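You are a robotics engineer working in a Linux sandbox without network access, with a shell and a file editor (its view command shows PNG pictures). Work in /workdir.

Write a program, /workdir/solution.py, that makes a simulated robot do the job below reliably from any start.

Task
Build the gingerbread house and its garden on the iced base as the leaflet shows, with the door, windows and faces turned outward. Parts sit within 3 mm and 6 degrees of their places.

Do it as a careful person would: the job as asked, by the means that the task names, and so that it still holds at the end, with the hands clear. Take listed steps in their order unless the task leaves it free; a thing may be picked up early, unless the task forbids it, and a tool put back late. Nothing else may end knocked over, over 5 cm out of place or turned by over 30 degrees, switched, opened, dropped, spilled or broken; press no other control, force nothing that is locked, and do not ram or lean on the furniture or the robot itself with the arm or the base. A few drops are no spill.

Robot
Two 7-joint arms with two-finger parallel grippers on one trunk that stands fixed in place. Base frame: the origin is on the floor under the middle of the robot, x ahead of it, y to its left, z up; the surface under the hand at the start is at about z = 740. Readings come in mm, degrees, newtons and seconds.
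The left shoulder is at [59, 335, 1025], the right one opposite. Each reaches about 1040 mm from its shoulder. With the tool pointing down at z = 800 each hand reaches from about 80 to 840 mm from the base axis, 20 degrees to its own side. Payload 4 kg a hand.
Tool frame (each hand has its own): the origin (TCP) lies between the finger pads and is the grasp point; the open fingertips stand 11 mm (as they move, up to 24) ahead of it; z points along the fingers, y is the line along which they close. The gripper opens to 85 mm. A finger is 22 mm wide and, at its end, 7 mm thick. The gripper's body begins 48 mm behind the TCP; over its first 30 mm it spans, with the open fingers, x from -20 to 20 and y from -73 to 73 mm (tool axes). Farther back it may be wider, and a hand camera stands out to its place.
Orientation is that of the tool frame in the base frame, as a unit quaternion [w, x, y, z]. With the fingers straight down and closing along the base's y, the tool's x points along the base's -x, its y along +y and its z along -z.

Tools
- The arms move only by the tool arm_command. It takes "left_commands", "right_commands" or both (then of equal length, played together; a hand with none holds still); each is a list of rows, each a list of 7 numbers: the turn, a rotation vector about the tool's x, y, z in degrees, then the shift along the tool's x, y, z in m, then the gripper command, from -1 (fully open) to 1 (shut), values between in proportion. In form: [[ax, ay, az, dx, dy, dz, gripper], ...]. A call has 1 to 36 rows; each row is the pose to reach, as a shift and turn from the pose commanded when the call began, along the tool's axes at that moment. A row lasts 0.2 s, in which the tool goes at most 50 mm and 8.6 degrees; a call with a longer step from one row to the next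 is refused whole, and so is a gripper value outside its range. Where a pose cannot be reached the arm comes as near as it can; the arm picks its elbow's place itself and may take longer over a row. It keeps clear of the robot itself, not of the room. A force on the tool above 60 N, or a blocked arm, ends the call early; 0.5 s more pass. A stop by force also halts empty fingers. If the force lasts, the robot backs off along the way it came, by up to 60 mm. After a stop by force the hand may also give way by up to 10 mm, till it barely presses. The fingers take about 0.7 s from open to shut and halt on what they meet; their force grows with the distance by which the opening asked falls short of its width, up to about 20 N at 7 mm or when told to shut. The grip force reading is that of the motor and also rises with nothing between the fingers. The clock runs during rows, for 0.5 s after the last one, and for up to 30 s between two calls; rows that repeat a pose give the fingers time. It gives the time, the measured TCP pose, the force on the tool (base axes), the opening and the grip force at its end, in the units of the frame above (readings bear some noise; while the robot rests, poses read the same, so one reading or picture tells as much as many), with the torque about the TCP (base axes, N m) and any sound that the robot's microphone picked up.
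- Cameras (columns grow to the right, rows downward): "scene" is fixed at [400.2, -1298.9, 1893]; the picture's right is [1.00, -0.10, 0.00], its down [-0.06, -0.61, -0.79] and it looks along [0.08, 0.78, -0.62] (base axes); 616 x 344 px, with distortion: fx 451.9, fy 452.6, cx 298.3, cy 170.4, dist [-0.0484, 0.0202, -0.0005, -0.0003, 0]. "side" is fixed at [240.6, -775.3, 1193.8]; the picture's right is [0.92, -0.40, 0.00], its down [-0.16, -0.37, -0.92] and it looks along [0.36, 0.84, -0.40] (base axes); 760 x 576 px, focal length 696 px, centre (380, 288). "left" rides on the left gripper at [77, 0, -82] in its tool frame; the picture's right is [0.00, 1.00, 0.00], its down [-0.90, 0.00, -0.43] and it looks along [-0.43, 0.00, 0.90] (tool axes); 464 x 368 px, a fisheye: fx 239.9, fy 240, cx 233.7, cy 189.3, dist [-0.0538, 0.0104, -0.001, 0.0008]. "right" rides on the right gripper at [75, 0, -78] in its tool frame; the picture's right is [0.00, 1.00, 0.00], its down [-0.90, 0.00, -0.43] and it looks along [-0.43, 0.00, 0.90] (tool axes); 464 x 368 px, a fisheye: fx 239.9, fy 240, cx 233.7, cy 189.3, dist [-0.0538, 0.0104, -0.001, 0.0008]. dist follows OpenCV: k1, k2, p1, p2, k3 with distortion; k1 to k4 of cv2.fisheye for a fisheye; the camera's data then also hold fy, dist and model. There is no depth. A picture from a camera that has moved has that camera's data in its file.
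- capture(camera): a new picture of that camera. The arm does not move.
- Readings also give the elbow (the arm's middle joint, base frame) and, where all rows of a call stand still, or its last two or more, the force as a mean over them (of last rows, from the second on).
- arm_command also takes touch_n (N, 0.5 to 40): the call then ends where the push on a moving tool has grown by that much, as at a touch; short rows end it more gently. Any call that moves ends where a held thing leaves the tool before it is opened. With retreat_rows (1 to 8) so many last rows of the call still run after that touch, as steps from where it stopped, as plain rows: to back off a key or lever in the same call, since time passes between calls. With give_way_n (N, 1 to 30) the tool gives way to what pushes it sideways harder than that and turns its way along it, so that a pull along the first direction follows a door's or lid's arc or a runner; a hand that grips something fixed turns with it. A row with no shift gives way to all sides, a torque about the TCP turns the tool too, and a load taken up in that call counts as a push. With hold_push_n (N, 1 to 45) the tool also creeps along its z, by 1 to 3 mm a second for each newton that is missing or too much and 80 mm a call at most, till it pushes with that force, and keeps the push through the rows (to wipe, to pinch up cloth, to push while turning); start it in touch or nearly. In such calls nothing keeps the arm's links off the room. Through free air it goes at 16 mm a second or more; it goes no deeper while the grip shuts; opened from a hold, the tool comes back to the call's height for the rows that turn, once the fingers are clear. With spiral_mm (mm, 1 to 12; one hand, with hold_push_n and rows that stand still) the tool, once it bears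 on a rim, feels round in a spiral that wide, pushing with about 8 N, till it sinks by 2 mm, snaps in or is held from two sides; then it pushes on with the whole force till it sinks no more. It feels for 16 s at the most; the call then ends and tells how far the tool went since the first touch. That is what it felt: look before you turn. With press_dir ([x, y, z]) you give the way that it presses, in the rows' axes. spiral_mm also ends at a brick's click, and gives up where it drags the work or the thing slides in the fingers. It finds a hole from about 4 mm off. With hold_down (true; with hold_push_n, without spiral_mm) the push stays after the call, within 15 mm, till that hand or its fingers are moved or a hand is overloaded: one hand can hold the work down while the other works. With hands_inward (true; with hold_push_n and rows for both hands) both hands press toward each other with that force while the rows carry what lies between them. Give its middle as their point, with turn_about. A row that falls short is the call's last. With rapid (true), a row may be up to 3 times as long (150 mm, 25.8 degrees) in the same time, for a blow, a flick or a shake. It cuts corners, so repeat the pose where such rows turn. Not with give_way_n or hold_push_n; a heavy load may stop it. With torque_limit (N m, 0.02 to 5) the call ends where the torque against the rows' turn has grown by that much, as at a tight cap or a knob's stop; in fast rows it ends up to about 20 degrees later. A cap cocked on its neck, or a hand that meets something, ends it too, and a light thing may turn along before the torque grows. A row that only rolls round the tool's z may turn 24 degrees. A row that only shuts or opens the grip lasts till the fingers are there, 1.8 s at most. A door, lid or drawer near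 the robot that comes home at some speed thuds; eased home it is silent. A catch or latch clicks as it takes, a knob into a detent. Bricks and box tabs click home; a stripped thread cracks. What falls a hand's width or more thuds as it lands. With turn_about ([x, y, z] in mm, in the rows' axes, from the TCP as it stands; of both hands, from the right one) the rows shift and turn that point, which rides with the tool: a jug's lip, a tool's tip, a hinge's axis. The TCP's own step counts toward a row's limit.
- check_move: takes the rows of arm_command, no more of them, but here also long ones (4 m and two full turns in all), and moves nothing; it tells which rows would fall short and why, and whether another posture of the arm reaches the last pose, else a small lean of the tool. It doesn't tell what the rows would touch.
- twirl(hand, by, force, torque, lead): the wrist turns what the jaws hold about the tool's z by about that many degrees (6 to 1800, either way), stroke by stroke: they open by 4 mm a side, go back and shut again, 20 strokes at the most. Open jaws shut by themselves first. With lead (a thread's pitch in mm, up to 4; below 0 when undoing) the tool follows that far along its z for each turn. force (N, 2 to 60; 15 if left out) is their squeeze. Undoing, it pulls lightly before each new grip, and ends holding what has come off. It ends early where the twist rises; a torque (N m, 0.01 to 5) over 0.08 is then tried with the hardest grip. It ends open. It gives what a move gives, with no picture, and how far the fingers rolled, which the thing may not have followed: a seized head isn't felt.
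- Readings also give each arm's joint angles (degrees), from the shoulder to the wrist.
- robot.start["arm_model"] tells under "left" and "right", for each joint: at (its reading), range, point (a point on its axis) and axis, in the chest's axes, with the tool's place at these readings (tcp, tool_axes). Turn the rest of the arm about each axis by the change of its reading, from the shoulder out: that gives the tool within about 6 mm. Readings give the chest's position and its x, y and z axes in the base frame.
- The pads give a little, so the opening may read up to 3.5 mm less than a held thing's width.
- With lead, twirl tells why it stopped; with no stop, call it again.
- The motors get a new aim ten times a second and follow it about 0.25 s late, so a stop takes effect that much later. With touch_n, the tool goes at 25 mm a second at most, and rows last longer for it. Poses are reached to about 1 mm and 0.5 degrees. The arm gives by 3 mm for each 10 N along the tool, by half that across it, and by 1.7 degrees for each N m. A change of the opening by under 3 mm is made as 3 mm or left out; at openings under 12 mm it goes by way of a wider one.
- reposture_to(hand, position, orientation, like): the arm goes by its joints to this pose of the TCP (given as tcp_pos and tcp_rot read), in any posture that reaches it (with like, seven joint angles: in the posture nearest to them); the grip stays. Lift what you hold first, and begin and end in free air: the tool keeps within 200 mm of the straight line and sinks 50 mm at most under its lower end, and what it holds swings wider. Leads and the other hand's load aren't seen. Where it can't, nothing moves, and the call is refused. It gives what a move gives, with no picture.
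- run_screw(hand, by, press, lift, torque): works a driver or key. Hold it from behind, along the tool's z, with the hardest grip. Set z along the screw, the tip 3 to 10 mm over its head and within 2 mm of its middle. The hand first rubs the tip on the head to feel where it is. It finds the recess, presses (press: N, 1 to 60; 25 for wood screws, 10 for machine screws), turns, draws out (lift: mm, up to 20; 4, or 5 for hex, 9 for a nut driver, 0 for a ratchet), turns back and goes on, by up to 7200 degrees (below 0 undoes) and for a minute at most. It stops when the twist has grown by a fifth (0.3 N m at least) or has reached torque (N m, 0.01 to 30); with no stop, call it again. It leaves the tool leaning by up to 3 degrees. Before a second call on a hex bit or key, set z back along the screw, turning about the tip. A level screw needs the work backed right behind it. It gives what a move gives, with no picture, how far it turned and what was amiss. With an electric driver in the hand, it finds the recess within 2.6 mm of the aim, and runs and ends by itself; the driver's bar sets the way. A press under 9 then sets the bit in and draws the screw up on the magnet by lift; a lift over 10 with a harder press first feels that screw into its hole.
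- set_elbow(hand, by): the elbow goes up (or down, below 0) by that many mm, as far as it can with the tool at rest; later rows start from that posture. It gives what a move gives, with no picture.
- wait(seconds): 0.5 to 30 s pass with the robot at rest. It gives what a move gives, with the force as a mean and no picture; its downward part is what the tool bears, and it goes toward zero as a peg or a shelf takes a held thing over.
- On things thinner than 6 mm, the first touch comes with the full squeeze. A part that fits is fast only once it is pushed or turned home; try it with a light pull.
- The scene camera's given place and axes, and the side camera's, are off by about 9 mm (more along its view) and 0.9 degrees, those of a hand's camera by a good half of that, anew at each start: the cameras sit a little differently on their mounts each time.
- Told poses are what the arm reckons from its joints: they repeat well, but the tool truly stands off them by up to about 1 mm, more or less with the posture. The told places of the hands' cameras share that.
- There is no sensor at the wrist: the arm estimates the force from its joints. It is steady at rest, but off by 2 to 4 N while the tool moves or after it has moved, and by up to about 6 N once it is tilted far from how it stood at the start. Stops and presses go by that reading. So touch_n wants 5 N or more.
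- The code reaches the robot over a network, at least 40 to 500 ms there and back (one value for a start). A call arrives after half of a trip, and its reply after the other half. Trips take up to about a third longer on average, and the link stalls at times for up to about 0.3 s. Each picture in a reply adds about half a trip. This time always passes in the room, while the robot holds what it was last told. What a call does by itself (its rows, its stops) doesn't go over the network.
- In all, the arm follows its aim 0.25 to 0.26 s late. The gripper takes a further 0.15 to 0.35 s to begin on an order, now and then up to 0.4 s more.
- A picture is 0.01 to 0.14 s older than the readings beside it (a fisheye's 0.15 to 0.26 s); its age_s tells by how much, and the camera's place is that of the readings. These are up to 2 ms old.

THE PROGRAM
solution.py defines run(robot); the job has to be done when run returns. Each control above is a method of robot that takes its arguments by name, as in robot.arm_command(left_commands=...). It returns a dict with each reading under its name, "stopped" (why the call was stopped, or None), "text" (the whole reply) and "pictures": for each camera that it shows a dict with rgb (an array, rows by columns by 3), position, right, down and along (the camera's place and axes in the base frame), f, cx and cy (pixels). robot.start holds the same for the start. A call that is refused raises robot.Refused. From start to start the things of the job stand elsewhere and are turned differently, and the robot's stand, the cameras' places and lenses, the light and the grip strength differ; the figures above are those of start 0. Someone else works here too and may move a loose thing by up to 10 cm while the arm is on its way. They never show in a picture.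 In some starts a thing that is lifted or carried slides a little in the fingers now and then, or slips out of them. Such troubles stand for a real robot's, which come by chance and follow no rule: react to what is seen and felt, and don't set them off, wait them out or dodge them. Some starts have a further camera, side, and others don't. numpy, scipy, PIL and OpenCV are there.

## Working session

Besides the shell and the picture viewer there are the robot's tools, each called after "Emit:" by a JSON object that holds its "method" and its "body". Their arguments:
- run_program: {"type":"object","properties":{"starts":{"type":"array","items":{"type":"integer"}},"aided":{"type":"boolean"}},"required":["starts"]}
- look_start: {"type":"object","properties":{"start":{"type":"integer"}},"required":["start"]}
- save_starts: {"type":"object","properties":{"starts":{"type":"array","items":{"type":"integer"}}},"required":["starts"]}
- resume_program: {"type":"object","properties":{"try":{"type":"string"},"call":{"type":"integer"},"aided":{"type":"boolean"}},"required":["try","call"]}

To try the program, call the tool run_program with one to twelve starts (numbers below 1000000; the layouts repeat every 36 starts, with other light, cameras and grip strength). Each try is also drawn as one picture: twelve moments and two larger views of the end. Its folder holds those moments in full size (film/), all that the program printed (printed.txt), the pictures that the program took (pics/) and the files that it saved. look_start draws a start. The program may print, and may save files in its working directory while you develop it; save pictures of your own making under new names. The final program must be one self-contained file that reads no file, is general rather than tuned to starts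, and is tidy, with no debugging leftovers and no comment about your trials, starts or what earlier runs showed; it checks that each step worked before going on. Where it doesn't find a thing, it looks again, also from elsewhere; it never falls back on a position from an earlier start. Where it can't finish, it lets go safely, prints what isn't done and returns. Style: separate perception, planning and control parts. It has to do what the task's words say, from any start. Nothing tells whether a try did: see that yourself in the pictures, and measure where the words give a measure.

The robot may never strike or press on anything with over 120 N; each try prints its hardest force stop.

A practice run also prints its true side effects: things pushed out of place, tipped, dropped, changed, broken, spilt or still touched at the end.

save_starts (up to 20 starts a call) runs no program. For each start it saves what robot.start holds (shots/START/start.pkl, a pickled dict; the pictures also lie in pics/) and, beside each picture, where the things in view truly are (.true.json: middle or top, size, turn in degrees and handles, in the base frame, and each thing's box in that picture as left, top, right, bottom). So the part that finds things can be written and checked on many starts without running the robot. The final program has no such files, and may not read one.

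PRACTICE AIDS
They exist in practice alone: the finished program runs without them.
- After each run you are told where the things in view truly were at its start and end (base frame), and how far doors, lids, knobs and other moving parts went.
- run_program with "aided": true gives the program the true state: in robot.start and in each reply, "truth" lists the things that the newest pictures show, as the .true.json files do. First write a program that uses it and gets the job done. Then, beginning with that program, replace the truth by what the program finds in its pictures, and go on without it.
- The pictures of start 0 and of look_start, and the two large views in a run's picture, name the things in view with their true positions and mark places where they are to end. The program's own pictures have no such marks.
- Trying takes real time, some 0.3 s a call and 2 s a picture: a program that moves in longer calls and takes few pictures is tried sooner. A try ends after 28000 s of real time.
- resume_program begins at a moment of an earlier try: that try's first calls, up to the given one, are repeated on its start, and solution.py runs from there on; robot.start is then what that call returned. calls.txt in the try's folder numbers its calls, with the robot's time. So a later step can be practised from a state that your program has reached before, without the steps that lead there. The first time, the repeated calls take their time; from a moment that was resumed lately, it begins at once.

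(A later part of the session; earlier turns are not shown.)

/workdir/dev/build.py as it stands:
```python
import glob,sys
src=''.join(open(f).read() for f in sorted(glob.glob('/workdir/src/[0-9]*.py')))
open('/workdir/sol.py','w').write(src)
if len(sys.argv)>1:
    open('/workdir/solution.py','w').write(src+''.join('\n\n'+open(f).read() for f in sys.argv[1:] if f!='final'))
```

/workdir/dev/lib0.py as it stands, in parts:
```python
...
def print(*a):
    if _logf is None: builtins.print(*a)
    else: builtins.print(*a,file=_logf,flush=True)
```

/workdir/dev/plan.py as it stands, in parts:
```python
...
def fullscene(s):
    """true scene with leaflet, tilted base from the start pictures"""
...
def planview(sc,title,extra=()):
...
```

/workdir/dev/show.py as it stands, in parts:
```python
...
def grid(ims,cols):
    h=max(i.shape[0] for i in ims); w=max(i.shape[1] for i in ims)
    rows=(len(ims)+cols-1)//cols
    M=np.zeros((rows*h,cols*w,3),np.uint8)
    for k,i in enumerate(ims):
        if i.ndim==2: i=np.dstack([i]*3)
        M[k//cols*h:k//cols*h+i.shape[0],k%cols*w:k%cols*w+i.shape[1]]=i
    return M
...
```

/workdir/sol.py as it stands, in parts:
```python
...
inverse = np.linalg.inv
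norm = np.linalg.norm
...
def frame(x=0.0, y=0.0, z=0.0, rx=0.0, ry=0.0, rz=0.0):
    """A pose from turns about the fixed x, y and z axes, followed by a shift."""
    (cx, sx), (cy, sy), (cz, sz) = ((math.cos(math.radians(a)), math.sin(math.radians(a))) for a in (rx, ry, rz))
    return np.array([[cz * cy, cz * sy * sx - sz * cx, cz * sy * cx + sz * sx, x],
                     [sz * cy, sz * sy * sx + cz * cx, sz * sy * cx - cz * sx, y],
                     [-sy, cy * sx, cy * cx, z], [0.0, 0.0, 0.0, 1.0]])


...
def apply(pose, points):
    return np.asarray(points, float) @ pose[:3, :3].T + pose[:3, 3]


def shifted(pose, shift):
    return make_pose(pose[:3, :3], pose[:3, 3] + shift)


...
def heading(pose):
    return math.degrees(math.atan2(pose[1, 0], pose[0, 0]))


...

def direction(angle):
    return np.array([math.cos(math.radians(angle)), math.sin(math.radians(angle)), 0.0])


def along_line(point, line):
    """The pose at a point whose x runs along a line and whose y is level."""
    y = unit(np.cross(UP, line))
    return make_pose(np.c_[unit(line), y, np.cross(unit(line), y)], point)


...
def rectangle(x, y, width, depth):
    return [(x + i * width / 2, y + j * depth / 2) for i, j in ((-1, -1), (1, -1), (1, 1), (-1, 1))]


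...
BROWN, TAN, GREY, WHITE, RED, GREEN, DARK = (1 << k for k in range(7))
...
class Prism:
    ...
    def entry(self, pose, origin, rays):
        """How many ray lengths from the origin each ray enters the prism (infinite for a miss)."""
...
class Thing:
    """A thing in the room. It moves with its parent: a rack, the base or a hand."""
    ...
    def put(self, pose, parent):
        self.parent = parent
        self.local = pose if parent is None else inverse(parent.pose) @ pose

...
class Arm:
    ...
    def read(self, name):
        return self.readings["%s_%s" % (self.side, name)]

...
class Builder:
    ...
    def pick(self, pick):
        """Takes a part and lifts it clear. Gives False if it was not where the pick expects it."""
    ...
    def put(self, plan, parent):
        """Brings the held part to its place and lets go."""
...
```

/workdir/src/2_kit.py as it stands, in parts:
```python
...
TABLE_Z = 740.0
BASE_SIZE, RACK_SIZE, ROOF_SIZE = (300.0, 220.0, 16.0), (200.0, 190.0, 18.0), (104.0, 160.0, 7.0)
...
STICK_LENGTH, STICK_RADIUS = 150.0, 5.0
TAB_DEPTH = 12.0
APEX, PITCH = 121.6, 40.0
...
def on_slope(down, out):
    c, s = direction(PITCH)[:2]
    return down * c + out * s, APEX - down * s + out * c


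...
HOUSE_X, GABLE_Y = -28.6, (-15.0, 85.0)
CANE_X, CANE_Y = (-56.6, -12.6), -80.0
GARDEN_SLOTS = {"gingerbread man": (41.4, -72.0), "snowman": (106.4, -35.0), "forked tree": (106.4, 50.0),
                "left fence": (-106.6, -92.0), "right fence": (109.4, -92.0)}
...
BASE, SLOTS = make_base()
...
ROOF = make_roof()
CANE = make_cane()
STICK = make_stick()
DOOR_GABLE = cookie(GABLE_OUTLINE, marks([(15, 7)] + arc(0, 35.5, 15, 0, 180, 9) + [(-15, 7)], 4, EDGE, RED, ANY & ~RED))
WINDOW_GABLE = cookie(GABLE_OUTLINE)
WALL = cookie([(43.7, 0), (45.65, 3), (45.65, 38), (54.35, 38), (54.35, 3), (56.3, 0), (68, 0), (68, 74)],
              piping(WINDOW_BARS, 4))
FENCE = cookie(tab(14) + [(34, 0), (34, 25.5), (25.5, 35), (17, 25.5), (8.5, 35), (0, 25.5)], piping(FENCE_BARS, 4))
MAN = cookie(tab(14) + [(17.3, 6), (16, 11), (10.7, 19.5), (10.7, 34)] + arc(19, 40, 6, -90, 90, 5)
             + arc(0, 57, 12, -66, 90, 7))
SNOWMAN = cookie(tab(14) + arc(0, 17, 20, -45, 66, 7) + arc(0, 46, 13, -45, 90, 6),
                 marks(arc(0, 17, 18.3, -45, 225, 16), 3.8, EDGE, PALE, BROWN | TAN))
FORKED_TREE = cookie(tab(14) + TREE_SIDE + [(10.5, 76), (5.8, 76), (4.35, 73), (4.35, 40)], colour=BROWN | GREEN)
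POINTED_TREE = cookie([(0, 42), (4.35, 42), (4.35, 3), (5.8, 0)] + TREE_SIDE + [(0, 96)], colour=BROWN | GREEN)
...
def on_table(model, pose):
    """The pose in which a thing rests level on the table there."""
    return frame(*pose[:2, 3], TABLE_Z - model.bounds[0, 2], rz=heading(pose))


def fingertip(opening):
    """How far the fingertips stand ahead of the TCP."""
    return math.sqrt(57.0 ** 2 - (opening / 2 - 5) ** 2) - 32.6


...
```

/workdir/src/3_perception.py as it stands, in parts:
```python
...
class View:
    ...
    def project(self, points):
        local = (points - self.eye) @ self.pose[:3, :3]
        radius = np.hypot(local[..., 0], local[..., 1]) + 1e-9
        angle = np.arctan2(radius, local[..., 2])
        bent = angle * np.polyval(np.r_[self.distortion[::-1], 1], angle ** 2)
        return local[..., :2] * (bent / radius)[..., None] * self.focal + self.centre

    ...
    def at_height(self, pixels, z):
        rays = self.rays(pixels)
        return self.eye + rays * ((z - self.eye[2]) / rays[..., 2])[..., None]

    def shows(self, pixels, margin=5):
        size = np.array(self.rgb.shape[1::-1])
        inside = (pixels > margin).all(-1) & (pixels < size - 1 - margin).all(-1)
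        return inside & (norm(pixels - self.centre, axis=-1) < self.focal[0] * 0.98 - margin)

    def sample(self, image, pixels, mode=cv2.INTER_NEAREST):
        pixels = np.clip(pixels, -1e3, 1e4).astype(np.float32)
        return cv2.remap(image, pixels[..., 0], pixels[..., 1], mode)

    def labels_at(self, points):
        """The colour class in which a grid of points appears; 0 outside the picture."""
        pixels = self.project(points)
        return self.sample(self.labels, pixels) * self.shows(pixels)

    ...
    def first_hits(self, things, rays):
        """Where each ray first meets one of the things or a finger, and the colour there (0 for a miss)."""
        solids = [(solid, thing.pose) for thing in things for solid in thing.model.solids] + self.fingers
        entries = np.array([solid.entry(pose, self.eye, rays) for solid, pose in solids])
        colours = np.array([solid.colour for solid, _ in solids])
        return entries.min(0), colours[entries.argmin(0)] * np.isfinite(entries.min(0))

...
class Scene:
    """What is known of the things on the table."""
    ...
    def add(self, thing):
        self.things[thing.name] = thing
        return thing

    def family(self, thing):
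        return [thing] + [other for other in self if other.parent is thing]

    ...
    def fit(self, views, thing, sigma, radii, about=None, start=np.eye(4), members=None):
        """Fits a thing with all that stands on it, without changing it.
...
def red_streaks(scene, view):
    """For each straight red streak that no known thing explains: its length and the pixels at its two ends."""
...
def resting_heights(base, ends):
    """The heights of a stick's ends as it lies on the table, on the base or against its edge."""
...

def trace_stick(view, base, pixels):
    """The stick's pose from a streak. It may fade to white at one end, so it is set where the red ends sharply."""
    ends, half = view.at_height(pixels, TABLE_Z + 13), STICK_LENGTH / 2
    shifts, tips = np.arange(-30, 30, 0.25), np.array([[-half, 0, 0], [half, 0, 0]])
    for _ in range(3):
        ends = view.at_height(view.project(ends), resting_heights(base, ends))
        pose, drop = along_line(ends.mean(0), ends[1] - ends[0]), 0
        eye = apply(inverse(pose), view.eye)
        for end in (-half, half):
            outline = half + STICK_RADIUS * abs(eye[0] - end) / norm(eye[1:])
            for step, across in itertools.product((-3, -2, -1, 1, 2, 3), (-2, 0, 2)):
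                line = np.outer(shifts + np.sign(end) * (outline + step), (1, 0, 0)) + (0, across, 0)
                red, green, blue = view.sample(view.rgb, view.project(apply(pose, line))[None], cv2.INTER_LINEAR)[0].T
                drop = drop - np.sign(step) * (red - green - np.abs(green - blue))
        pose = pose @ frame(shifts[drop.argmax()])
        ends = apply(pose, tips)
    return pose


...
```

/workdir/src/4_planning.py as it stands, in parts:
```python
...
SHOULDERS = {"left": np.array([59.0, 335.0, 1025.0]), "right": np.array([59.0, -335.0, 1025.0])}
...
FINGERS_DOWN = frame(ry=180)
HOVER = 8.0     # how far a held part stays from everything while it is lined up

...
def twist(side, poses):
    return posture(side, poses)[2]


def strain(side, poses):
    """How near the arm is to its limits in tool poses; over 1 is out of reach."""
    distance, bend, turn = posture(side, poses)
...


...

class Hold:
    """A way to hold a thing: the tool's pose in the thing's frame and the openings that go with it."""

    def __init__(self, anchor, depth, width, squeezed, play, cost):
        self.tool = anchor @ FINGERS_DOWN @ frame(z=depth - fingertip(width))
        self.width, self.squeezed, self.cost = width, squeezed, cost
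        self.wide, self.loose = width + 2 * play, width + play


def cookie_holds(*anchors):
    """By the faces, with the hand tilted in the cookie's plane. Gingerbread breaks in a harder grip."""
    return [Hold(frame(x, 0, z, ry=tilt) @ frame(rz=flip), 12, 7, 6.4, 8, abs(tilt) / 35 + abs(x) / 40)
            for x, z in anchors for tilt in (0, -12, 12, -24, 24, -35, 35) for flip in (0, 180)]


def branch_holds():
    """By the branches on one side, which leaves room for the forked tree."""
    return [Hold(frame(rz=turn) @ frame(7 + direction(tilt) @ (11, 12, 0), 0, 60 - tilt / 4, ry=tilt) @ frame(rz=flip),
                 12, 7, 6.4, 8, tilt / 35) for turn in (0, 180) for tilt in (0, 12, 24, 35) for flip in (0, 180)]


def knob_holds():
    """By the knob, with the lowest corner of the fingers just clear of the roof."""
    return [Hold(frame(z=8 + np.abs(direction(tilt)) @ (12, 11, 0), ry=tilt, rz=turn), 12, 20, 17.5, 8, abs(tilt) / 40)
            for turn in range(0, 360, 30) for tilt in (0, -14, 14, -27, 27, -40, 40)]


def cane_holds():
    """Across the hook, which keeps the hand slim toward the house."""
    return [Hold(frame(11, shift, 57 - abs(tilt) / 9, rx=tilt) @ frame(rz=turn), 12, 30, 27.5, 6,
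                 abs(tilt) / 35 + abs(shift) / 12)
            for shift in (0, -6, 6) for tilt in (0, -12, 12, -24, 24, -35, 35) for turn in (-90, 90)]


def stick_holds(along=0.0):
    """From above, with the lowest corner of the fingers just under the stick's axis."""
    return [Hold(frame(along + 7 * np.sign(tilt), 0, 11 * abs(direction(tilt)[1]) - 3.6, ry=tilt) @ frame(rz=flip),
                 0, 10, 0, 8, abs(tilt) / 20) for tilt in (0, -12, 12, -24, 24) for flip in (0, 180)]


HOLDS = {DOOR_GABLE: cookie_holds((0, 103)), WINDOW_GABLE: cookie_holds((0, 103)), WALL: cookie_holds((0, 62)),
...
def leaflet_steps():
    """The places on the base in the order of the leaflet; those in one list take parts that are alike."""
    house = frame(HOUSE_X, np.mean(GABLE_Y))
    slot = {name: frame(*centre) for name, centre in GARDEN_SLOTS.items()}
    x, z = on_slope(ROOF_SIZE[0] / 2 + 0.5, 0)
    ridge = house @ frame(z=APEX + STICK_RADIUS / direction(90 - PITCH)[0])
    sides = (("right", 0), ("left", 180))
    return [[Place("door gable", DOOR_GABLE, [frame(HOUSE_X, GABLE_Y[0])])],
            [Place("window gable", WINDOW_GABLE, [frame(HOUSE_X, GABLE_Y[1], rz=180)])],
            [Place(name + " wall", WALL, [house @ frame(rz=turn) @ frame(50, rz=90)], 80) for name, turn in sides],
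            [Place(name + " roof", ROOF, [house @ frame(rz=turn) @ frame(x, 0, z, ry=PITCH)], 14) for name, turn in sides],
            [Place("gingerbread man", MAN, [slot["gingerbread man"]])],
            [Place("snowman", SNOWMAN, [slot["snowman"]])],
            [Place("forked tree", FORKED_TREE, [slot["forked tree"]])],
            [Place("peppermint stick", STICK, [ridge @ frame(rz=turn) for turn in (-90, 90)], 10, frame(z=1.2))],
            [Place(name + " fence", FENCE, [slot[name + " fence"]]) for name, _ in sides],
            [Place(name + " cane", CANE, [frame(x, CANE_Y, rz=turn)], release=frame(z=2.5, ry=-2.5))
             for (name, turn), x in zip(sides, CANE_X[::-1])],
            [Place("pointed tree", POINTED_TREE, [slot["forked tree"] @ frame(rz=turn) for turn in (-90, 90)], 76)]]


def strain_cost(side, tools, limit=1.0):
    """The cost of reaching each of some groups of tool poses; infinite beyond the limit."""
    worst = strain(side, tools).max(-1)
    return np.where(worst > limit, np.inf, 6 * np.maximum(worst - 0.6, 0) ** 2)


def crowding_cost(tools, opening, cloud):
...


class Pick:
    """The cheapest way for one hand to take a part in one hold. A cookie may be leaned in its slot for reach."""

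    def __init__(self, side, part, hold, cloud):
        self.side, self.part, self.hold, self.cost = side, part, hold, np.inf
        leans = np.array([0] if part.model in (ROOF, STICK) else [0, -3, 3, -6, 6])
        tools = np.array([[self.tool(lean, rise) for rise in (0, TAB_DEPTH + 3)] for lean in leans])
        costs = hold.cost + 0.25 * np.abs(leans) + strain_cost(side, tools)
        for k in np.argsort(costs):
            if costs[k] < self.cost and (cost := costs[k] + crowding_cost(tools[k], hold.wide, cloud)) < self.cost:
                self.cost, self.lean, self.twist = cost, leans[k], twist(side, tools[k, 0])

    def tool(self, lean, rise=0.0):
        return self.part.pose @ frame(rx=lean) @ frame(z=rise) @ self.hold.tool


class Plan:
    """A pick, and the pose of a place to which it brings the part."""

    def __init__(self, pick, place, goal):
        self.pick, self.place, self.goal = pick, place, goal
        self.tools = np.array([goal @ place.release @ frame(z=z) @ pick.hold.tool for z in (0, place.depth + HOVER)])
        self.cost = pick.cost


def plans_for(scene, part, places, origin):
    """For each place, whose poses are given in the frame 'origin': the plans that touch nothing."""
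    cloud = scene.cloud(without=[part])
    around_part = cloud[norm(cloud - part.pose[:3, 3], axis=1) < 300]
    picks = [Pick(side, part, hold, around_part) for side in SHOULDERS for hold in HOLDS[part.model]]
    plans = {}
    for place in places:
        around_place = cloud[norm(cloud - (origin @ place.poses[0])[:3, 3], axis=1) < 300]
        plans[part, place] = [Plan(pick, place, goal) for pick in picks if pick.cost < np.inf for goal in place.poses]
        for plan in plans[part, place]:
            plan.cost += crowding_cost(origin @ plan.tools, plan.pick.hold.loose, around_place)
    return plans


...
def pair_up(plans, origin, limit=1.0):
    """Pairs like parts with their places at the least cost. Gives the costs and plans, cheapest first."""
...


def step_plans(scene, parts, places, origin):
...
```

View /workdir/v/a.png

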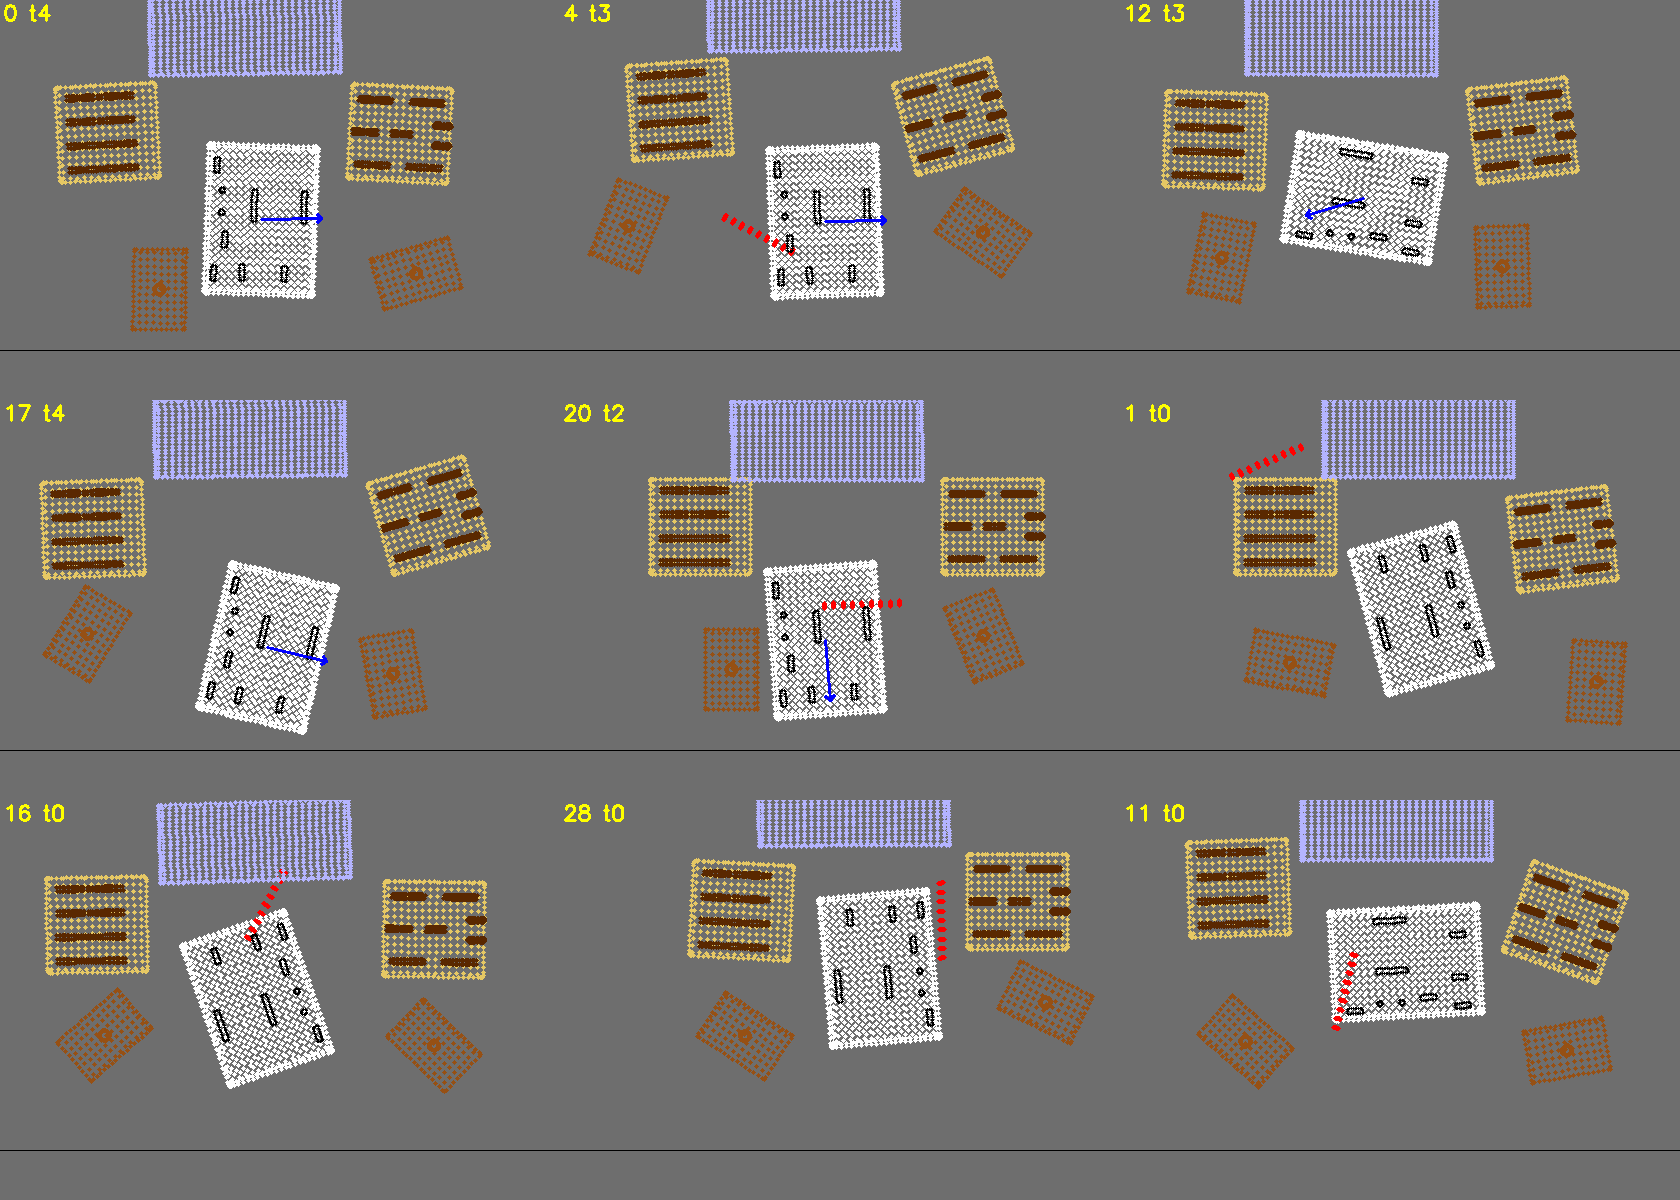

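```bash
cd /workdir && python - <<'E'
from dev.ed import sub
# ---------------- geometry
sub(1,'''def direction(angle):''','''def level(pose):
    return frame(*pose[:3, 3], rz=heading(pose))


def direction(angle):''')
# ---------------- perception: stick
s=open('src/3_perception.py').read()
i=s.index('def trace_stick'); 
s=s[:i]+'''def align_stick(view, pose):
    """The stick's pose, moved along itself to where its red ends sharply; its other end may fade to white."""
    shifts, half, eye = np.arange(-30, 30, 0.25), STICK_LENGTH / 2, apply(inverse(pose), view.eye)
    drop = np.zeros(len(shifts))
    for end, step, across in itertools.product((-1, 1), (-3, -2, -1, 1, 2, 3), (-2, 0, 2)):
        outline = half + STICK_RADIUS * abs(eye[0] - end * half) / norm(eye[1:])
        line = np.outer(shifts + end * (outline + step), (1, 0, 0)) + (0, across, 0)
        red, green, blue = view.sample(view.rgb, view.project(apply(pose, line))[None], cv2.INTER_LINEAR)[0].T
        drop -= np.sign(step) * (red - green - np.abs(green - blue))
    return pose @ frame(shifts[drop.argmax()])


def stick_axis(pose, share=1.0, count=15):
    return apply(pose, np.outer(np.linspace(-share, share, count), (STICK_LENGTH / 2, 0, 0)))


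def shows_stick(view, pose):
    return (view.labels_at(stick_axis(pose, 0.9)[None]) == RED).mean() > 0.4


def find_stick(scene, views):
    """The pose of the stick from the nearest picture that shows all of it lying, or None."""
    found, things = [], [thing for thing in scene if thing.model not in (BASE, STICK)]
    for view in views:
        for length, pixels in red_streaks(scene, view):
            if 0.62 < length / STICK_LENGTH < 1.25:
                ends = view.at_height(pixels, TABLE_Z + 13)
                for _ in range(3):
                    ends = view.at_height(view.project(ends), resting_heights(scene["base"], ends))
                    pose = align_stick(view, along_line(ends.mean(0), ends[1] - ends[0]))
                    ends = stick_axis(pose, count=2)
                axis = stick_axis(pose, 1.06)
                if view.shows(view.project(axis)).all() and (view.first_hits(things, axis - view.eye)[0] > 1).all():
                    found.append((norm(view.eye - pose[:3, 3]), pose))
    return min(found, key=lambda entry: entry[0], default=(0, None))[1]


'''
open('src/3_perception.py','w').write(s)
sub(3,'''    def family(self, thing):''','''    def copy(self):
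        scene = Scene()
        for thing in self:
            scene.add(Thing(thing.name, thing.model, thing.pose)).put(thing.pose, scene.things.get(getattr(thing.parent, "name", None)))
        return scene

    def family(self, thing):''')
# ---------------- planning
s=open('src/4_planning.py').read()
i=s.index('class Hold:'); j=s.index('def strain_cost')
s=s[:i]+'''class Hold:
    """A way to hold a thing: the tool's pose in the thing's frame and the openings that go with it."""

    def __init__(self, anchor, depth, width, squeezed, play, cost, leans=(0,)):
        self.tool = anchor @ FINGERS_DOWN @ frame(z=depth - fingertip(width))
        self.width, self.squeezed, self.cost, self.leans = width, squeezed, cost, np.array(leans)
        self.wide, self.loose = width + 2 * play, width + play


def face_hold(anchor, cost):
    """A cookie by its faces. It breaks in a harder grip, and it may be leaned in its slot for reach."""
    return Hold(anchor, 12, 7, 6.4, 8, cost, (0, -3, 3, -6, 6))


def cookie_holds(*anchors):
    """With the hand tilted in the cookie's plane."""
    return [face_hold(frame(x, 0, z, ry=tilt) @ frame(rz=flip), abs(tilt) / 35 + abs(x) / 40)
            for x, z in anchors for tilt in (0, -12, 12, -24, 24, -35, 35) for flip in (0, 180)]


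def peg_holds():
    """A gable by one of its pegs, which lets the hand lean far out of its plane."""
    x, z = on_slope(31, 2)
    return [Hold(frame(rz=turn) @ frame(x, 0, z, ry=PITCH) @ frame(rx=tilt, z=abs(tilt) / 16) @ frame(rz=flip), 0, 18, 17.2, 6, 5)
            for turn in (0, 180) for tilt in (-24, -14, 14, 24) for flip in (-90, 90)]


def branch_holds():
    """By the branches on one side, which leaves room for the forked tree."""
    return [face_hold(frame(rz=turn) @ frame(7 + direction(tilt) @ (11, 12, 0), 0, 60 - tilt / 4, ry=tilt) @ frame(rz=flip), tilt / 35)
            for turn in (0, 180) for tilt in (0, 12, 24, 35) for flip in (0, 180)]


def knob_holds():
    """By the knob, with the lowest corner of the fingers just clear of the roof."""
    return [Hold(frame(z=8 + np.abs(direction(tilt)) @ (12, 11, 0), ry=tilt, rz=turn), 12, 19.2, 17.8, 8, abs(tilt) / 40)
            for turn in range(0, 360, 30) for tilt in (0, -14, 14, -27, 27, -40, 40)]


def cane_holds():
    """Across the hook, which keeps the hand slim toward the house."""
    return [Hold(frame(11, shift, 57 - abs(tilt) / 9, rx=tilt) @ frame(rz=turn), 12, 30, 28.6, 6,
                 abs(tilt) / 35 + abs(shift) / 12)
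            for shift in (0, -6, 6) for tilt in (0, -12, 12, -24, 24, -35, 35) for turn in (-90, 90)]


def stick_holds(along=0.0, rolls=(0,)):
    """From above, with the lowest corner of the fingers just under the stick's axis."""
    return [Hold(frame(along + 7 * np.sign(tilt), rx=roll) @ frame(z=11 * abs(direction(tilt)[1]) - 3.4 + abs(roll) / 10, ry=tilt)
                 @ frame(rz=flip), 0, 10, 9.1, 7, abs(tilt) / 20 + abs(roll) / 6 + abs(along) / 20)
            for tilt in (0, -12, 12, -24, 24) for roll in rolls for flip in (0, 180)]


HOLDS = {DOOR_GABLE: cookie_holds((0, 103)) + peg_holds(), WINDOW_GABLE: cookie_holds((0, 103)) + peg_holds(),
         WALL: cookie_holds((0, 62)), FENCE: cookie_holds((0, 24), (-12, 24), (12, 24), (-24, 24), (24, 24)),
         MAN: cookie_holds((0, 57)), SNOWMAN: cookie_holds((0, 47)), FORKED_TREE: cookie_holds((0, 58)),
         POINTED_TREE: branch_holds(), ROOF: knob_holds(), CANE: cane_holds(), STICK: stick_holds()}


class Place:
    """Where a part belongs: its equally good poses, and its way there along its own z.

    The part is clear of all at 'depth' above its seat, meets what guides it at 'entry', and is let
    go at 'release' from its seat. 'guides' names the places of the parts that it has to fit.
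    """

    def __init__(self, name, model, poses, depth=TAB_DEPTH, entry=TAB_DEPTH, guides=(), release=np.eye(4)):
        self.name, self.model, self.poses, self.release = name, model, poses, release
        self.depth, self.entry, self.guides = depth, entry, guides


def leaflet_steps():
    """The places on the base in the order of the leaflet; those in one list take parts that are alike."""
    house, gables = frame(HOUSE_X, np.mean(GABLE_Y)), ("door gable", "window gable")
    slot = {name: frame(*centre) for name, centre in GARDEN_SLOTS.items()}
    x, z = on_slope(ROOF_SIZE[0] / 2 + 0.5, 0)
    ridge = house @ frame(z=APEX + STICK_RADIUS / direction(90 - PITCH)[0])
    sides = (("right", 0), ("left", 180))
    return [[Place("door gable", DOOR_GABLE, [frame(HOUSE_X, GABLE_Y[0])])],
            [Place("window gable", WINDOW_GABLE, [frame(HOUSE_X, GABLE_Y[1], rz=180)])],
            [Place(name + " wall", WALL, [house @ frame(rz=turn) @ frame(50, rz=90)], 80, 46, gables) for name, turn in sides],
            [Place(name + " roof", ROOF, [house @ frame(rz=turn) @ frame(x, 0, z, ry=PITCH)], 14, 12, gables, frame(z=0.5))
             for name, turn in sides],
            [Place("gingerbread man", MAN, [slot["gingerbread man"]])],
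            [Place("snowman", SNOWMAN, [slot["snowman"]])],
            [Place("forked tree", FORKED_TREE, [slot["forked tree"]])],
            [Place("peppermint stick", STICK, [ridge @ frame(rz=turn) for turn in (-90, 90)], 10, 3, (), frame(z=1.0))],
            [Place(name + " fence", FENCE, [slot[name + " fence"]]) for name, _ in sides],
            [Place(name + " cane", CANE, [frame(x, CANE_Y, rz=turn)], release=frame(z=2.5, ry=-2.5))
             for (name, turn), x in zip(sides, CANE_X[::-1])],
            [Place("pointed tree", POINTED_TREE, [slot["forked tree"] @ frame(rz=turn) for turn in (-90, 90)],
                   76, 40, ("forked tree",))]]


'''+s[j:]
i=s.index('class Pick:'); j=s.index('class Plan:')
s=s[:i]+'''class Pick:
    """The cheapest way for one hand to take a part in one hold."""

    def __init__(self, side, part, hold, cloud):
        self.side, self.part, self.hold, self.cost = side, part, hold, np.inf
        tools = np.array([[self.tool(lean, rise) for rise in (0, TAB_DEPTH + 3)] for lean in hold.leans])
        costs = hold.cost + 0.25 * np.abs(hold.leans) + strain_cost(side, tools)
        for k in np.argsort(costs):
            if costs[k] < self.cost:
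                cost = costs[k] + crowding_cost(tools[k], self.opening(hold.leans[k]), cloud)
                if cost < self.cost:
                    self.cost, self.lean, self.twist = cost, hold.leans[k], twist(side, tools[k, 0])

    def tool(self, lean, rise=0.0):
        start = level(self.part.pose) if len(self.hold.leans) > 1 else self.part.pose
        return start @ frame(rx=lean) @ frame(z=rise) @ self.hold.tool

    def opening(self, lean):
        """Wide enough to pass the top of a part that does not yet lean as the hand does."""
        if len(self.hold.leans) == 1:
            return self.hold.wide
        top = apply(inverse(self.tool(lean)) @ self.part.pose, (0, 0, self.part.model.bounds[1, 2]))
        return self.hold.wide + 2 * abs(top[1])


'''+s[j:]
s=s.replace("def plans_for(scene, part, places, origin):","def plans_for(scene, part, places, origin, holds=None):").replace("for hold in HOLDS[part.model]]","for hold in holds or HOLDS[part.model]]")
s=s.rstrip()+'''


def forecast(scene, steps):
    """The plans of all steps, each made as if those before were done and the base stood free."""
    scene, result = scene.copy(), []
    base = scene["base"]
    base.put(shifted(level(base.pose), (0, 3000, 0)), None)
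    for places in steps:
        parts = [thing for thing in scene if thing.model is places[0].model]
        if parts[0].model is not STICK:
            result.append(step_plans(scene, parts, places, base.pose))
        for part, place in zip(parts, places):
            part.put(base.pose @ place.poses[0], base)
    return result


def margin(model, pose, cloud):
    """The level distance of points from the outline of a thing; below 0 where they lie inside it."""
    beyond = np.abs(apply(inverse(level(pose)), cloud) - model.middle)[:, :2] - np.ptp(model.bounds, axis=0)[:2] / 2
    return (norm(np.maximum(beyond, 0), axis=1) + np.minimum(beyond.max(1), 0)).min()


def clear_shifts(scene, reach=200):
    """The shifts by which the base can slide in a straight line, nearest first."""
    base = scene["base"]
    cloud = scene.cloud(without=[thing for thing in scene if thing.model in (BASE, STICK)])
    cloud = cloud[(cloud[:, 2] < TABLE_Z + 30) & (norm(cloud - base.pose[:3, 3], axis=1) < reach + 220)]
    nearest = apply(base.pose, BASE.cloud)[:, 0].min()
    needed, shifts = min(margin(BASE, base.pose, cloud) - 1, 18), [np.zeros(3)]
    for angle in range(0, 360, 10):
        for shift in np.outer(np.arange(12, reach, 12), direction(angle)):
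            if margin(BASE, shifted(base.pose, shift), cloud) < needed or nearest + shift[0] < min(nearest, NEAR_EDGE):
                break
            shifts.append(shift)
    return sorted(shifts, key=norm)


def base_shift(scene, steps):
    """The shift of the base that brings all its places within reach; zero if they are."""
    plans, origin = forecast(scene, steps), level(scene["base"].pose)

    def cost(shift, limit):
        return sum(cost for step in plans for cost, _ in pair_up(step, shifted(origin, shift), limit)) + norm(shift) / 15

    if cost(np.zeros(3), 0.98) < 99:
        return np.zeros(3)
    return min((shift for shift in clear_shifts(scene) if shift[0] <= 0), key=lambda shift: cost(shift, 0.96))


def drag_tool(scene, shift):
    """The hand and the pose in which one open finger stands in the gable's slot, to slide the base by a shift."""
    base, options = scene["base"], []
    along, across = (shift @ base.pose[:3, :3])[:2]
    spot = base.pose @ frame(HOUSE_X + 16, GABLE_Y[0], -5, rz=0 if across > 0 else 180) @ frame(rx=6)
    for side, flip in itertools.product(SHOULDERS, (0, 180)):
        tool = spot @ frame(y=46, rz=flip) @ FINGERS_DOWN @ frame(z=-fingertip(85))
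        options.append((strain(side, np.array([tool, shifted(tool, shift)])).max(), side, tool))
    return min(options, key=lambda option: option[0])[1:]


def parking_place(scene, shift):
    """A free spot on the table for the stick, clear of the base's way."""
    base = scene["base"]
    cloud = np.vstack([scene.cloud(without=[scene["peppermint stick"]])[::2]]
                      + [apply(shifted(base.pose, shift * share), BASE.cloud[::3]) for share in (0.5, 1)])
    spots = [frame(x, y, TABLE_Z + STICK_RADIUS, rz=turn) for x in range(340, 741, 25) for y in range(-440, 441, 40)
             for turn in (0, 45, 90, 135)]
    spot = max((spot for spot in spots if stick_axis(spot)[:, 0].min() > NEAR_EDGE + 15),
               key=lambda spot: min(margin(STICK, spot, cloud), 70) - norm(spot[:2, 3] - (480, 0)) / 30)
    return Place("free spot", STICK, [spot, spot @ frame(rz=180)], 20, 3, (), frame(z=0.5))


'''
s=s.replace('''HOVER = 8.0 ''','''NEAR_EDGE = 275.0       # nothing is moved nearer to the robot than this, lest it leave the table
HOVER = 8.0 ''')
open('src/4_planning.py','w').write(s)
E
python dev/build.py; cat > dev/t11.py <<'E'
from dev.plan import *
import sys
ims=[]
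for s in map(int,sys.argv[1:]):
    sc=fullscene(s); base=sc['base']; sc.things['peppermint stick']=st=sc.things.pop('stick'); st.name='peppermint stick'
    base.local=on_table(BASE,base.pose); t0=time.time(); out=[]
    sh=base_shift(sc,leaflet_steps()); t1=time.time()-t0
    pk=parking_place(sc,sh); box=apply(shifted(base.pose,sh),[(x,y,0) for x,y in rectangle(0,0,300,220)])
    ims.append(planview(sc,str(s),[(box,(0,255,0)),(stick_axis(pk.poses[0],count=2),(255,255,0))]))
    m=min(margin(BASE,shifted(base.pose,sh*k),stick_axis(st.pose)) for k in (0,.5,1))
    if m<60:
        c,p=pair_up(plans_for(sc,st,[pk],np.eye(4)),np.eye(4))[0]; out.append('park%.1f'%c)
        if p: st.put(p.goal,None)
    elif st.pose[0,3]<0: st.put(pk.poses[0],None)
    base.local=shifted(base.pose,sh)
    for places in leaflet_steps():
        places=list(places)
        while places:
            parts=[t for t in sc if t.model is places[0].model and t.parent is not base]
            P=step_plans(sc,parts,places,base.pose)
            c,p=pair_up(P,base.pose)[0]
            if p is None:
                part=parts[0]; place=places[0]; goal=place.poses[0]
                out.append('[%s %s]'%(place.name,'PLACE' if P[part,place] else 'PICK'))
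            else:
                part,place,goal=p.pick.part,p.place,p.goal; out.append('%s%.1f'%(p.pick.side[0],c))
            part.put(base.pose@goal,base); places.remove(place)
    print('%2d'%s,sh[:2].round(),'m%.0f'%m,' '.join(out),'%.0f %.0fs'%(t1,time.time()-t0),flush=True)
sv('a%s'%sys.argv[1],cv2.resize(grid(ims,6),None,fx=.55,fy=.55,interpolation=cv2.INTER_AREA))
E
(python dev/t11.py $(seq 0 17) > /tmp/a.txt 2>&1 &  python dev/t11.py $(seq 18 35) > /tmp/b.txt 2>&1; wait); cat /tmp/a.txt /tmp/b.txt
```

```text
 0 [0. 0.] m5282 l0.2 l1.1 l0.1 l0.4 r0.7 r1.5 r1.6 r0.3 r1.1 l3.3 r1.0 l2.2 r0.4 r2.6 r1.8 4 11s
 1 [0. 0.] m228 l0.6 l1.5 l0.1 l0.4 r0.9 l1.2 r1.4 r0.2 r0.6 l5.1 r0.9 r1.7 r0.5 r1.8 r2.1 3 10s
 2 [0. 0.] m-75 park3.6 l0.6 l1.1 l0.2 l0.3 l0.7 l0.8 r1.8 r0.7 r2.8 r3.0 r1.2 r1.2 r0.6 r1.8 r2.4 3 10s
 3 [0. 0.] m63 l0.2 l1.0 l0.1 l0.4 r0.7 r1.0 r1.7 r0.4 r1.0 l3.8 r1.1 l3.0 r0.6 r3.0 r2.0 7 12s
 4 [0. 0.] m-41 park3.4 l0.8 l2.6 l0.1 l0.4 l0.3 r2.1 r1.8 r0.5 r1.9 l3.1 r1.0 l2.9 r0.3 r3.0 r3.1 3 10s
 5 [-23.  -8.] m21 park3.2 l0.7 l1.6 l0.1 l0.3 r0.4 r1.5 r1.7 r0.5 r3.1 l3.1 r0.9 r1.5 r0.7 r2.2 r3.4 7 12s
 6 [0. 0.] m-59 park3.3 l0.8 l3.7 l0.3 l0.7 r0.4 l0.7 r1.6 r0.3 r2.7 l3.2 r0.8 l2.5 r1.1 r2.1 r3.9 3 9s
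 7 [0. 0.] m-106 park3.3 l0.5 l0.9 l0.2 l0.3 l0.6 r1.0 r1.5 r0.3 r1.9 r3.0 r0.9 r2.2 r0.4 r2.1 r2.8 3 9s
 8 [0. 0.] m-21 park1.8 l0.5 l1.5 l0.1 l0.4 r0.6 r1.4 r1.5 r0.5 r1.5 l3.1 r0.9 r1.1 r0.9 r1.8 r2.9 3 11s
 9 [-18. -15.] m-52 park3.3 l0.3 l1.5 l0.1 l0.4 r0.5 r0.9 r1.7 r0.5 r1.7 r2.9 r1.0 r2.5 r0.1 [right cane PLACE] r2.7 6 13s
10 [0. 0.] m13 park5.3 l0.4 l0.9 l0.1 l0.4 r0.5 l1.5 r1.9 r0.7 r3.5 r3.2 r1.1 r1.1 r1.0 r1.8 r1.9 4 10s
11 [-71.  13.] m-55 park3.3 l2.3 l6.8 l0.4 l0.6 l0.4 r0.7 r1.3 r0.0 r1.0 l3.0 r0.6 r1.0 r0.7 r1.8 r1.9 7 14s
12 [0. 0.] m5347 l0.1 l0.9 l0.2 l0.3 l0.4 l1.0 r1.4 r0.1 r0.8 l3.0 r0.8 l1.6 r0.5 r1.8 r2.0 4 11s
13 [-35.   6.] m2 park3.5 l0.3 l1.6 l0.1 l0.4 r0.2 r1.5 r1.7 r0.4 r1.3 l3.3 r1.0 l3.0 r0.4 r2.7 r2.3 7 13s
14 [0. 0.] m14 park3.6 l1.1 l2.5 l0.1 l0.4 r0.2 l0.7 r1.7 r0.5 r1.9 l3.3 r1.0 r1.4 r0.4 r3.1 r3.1 3 9s
15 [0. 0.] m-110 park3.8 l0.4 l0.7 l0.1 l0.4 r0.2 l1.4 r1.7 r0.6 r2.5 r3.5 r1.0 r1.1 r0.8 r1.9 r2.8 4 10s
16 [0. 0.] m-30 park99.0 l0.6 l1.5 l0.2 l0.3 r0.6 l1.5 r1.7 r0.7 r1.7 [peppermint stick PICK] r1.1 r1.4 r0.4 r1.9 r3.5 3 8s
17 [0. 0.] m5209 l0.3 l1.6 l0.1 l0.4 l0.6 l1.2 r1.7 r0.5 r1.7 r3.3 r1.0 r2.2 r0.2 [right cane PLACE] r2.7 3 8s
18 [0. 0.] m-27 park3.2 l0.9 l3.7 l0.3 l0.7 r0.7 l0.7 r1.5 r0.2 r1.8 l3.3 r0.6 r2.0 r0.8 r1.8 r2.8 3 9s
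19 [0. 0.] m19 park4.2 l0.4 l0.2 l0.2 l0.3 l0.6 l0.8 r1.7 r0.4 r2.6 r2.9 r0.9 r1.9 r0.7 r2.2 r3.5 3 9s
20 [0. 0.] m-81 park99.0 l0.3 l1.7 l0.1 l0.4 r0.6 l1.0 r1.6 r0.4 r1.1 [peppermint stick PICK] r0.9 r2.5 r0.2 r2.6 r2.1 3 9s
21 [0. 0.] m96 l0.9 l2.1 l0.1 l0.3 r0.7 l1.1 r1.7 r0.4 r2.6 l4.1 r0.8 r1.8 r0.9 r2.2 r3.8 3 9s
22 [0. 0.] m11 park3.4 l0.3 l1.4 l0.1 l0.5 l0.3 r1.4 r1.7 r0.4 r1.2 r2.9 r1.0 r2.0 r0.4 r2.6 r2.3 3 10s
23 [-46. -39.] m-87 park3.2 l0.9 l3.0 l0.3 l0.8 r0.4 l0.6 r1.9 r0.6 r2.6 l3.2 r0.8 l2.0 r1.2 r2.1 r3.5 6 12s
24 [0. 0.] m-66 park3.7 l0.6 l2.4 l0.2 l0.3 l0.6 l1.0 r1.6 r0.3 r0.4 l3.3 r1.0 l2.2 r0.1 r2.3 r1.6 3 9s
25 [-28. -23.] m-70 park4.1 l1.4 l2.8 l0.1 l0.4 r0.2 l1.4 r3.0 r1.7 [forked tree PLACE] r3.6 r1.0 r1.1 r1.2 r2.2 r5.0 7 13s
26 [-46. -39.] m7 park99.0 l0.3 l1.6 l0.1 l0.4 l0.9 r1.4 r1.7 r0.4 r0.9 l3.1 r1.0 r2.6 r0.1 [right cane PLACE] r1.9 7 13s
27 [-45. -16.] m-60 park3.2 l1.5 l6.3 l0.1 l0.4 l0.4 l1.3 r1.7 r0.4 r0.9 l3.0 r1.0 l2.5 r1.7 r2.6 r2.1 7 14s
28 [-24.   0.] m17 park99.0 l1.5 l2.9 l0.1 l0.8 l0.4 l1.4 r2.0 r0.8 r3.3 [peppermint stick PICK] r1.0 r1.5 r0.8 r2.2 r4.7 8 15s
29 [ -0. -48.] m-75 park3.3 l0.2 l0.4 l0.0 l0.5 r0.8 r1.6 r1.3 r0.1 r0.5 r2.9 r0.7 r1.0 r1.8 r2.0 r2.0 9 16s
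30 [-124.  -45.] m1 park4.3 l0.4 l0.7 l0.2 l0.3 l0.8 l0.9 r1.8 r0.5 r3.4 l3.9 r0.9 r2.2 r0.9 r2.2 r3.5 8 15s
31 [-47.  -8.] m-93 park3.3 l0.8 l2.4 l0.0 l0.8 l0.6 r1.2 r1.8 r0.5 r2.3 l3.0 r1.0 r2.6 r0.1 [right cane PLACE] r3.0 6 13s
32 [0. 0.] m-94 park3.8 l0.8 l2.0 l0.1 l0.4 r0.7 r1.8 r1.5 r0.5 r1.8 r3.0 r0.8 r1.0 r1.2 r2.1 r2.8 3 9s
33 [0. 0.] m-97 park3.5 l0.4 l1.8 l0.1 l0.6 l0.2 r1.8 r1.6 r0.3 r1.0 r3.1 r1.0 l4.6 r1.0 r2.4 r1.8 3 9s
34 [0. 0.] m11 park99.0 l0.4 l0.6 l0.2 l0.3 l0.7 l0.8 r1.4 r0.2 r1.7 [peppermint stick PICK] r0.9 r1.9 r0.8 r1.9 r2.4 3 8s
35 [-56. -21.] m-109 park3.4 l0.2 l0.8 l0.1 l0.5 l0.7 l1.3 r1.8 r0.5 r2.0 l3.0 r1.0 r2.4 r0.1 r3.2 r3.1 7 13s
```

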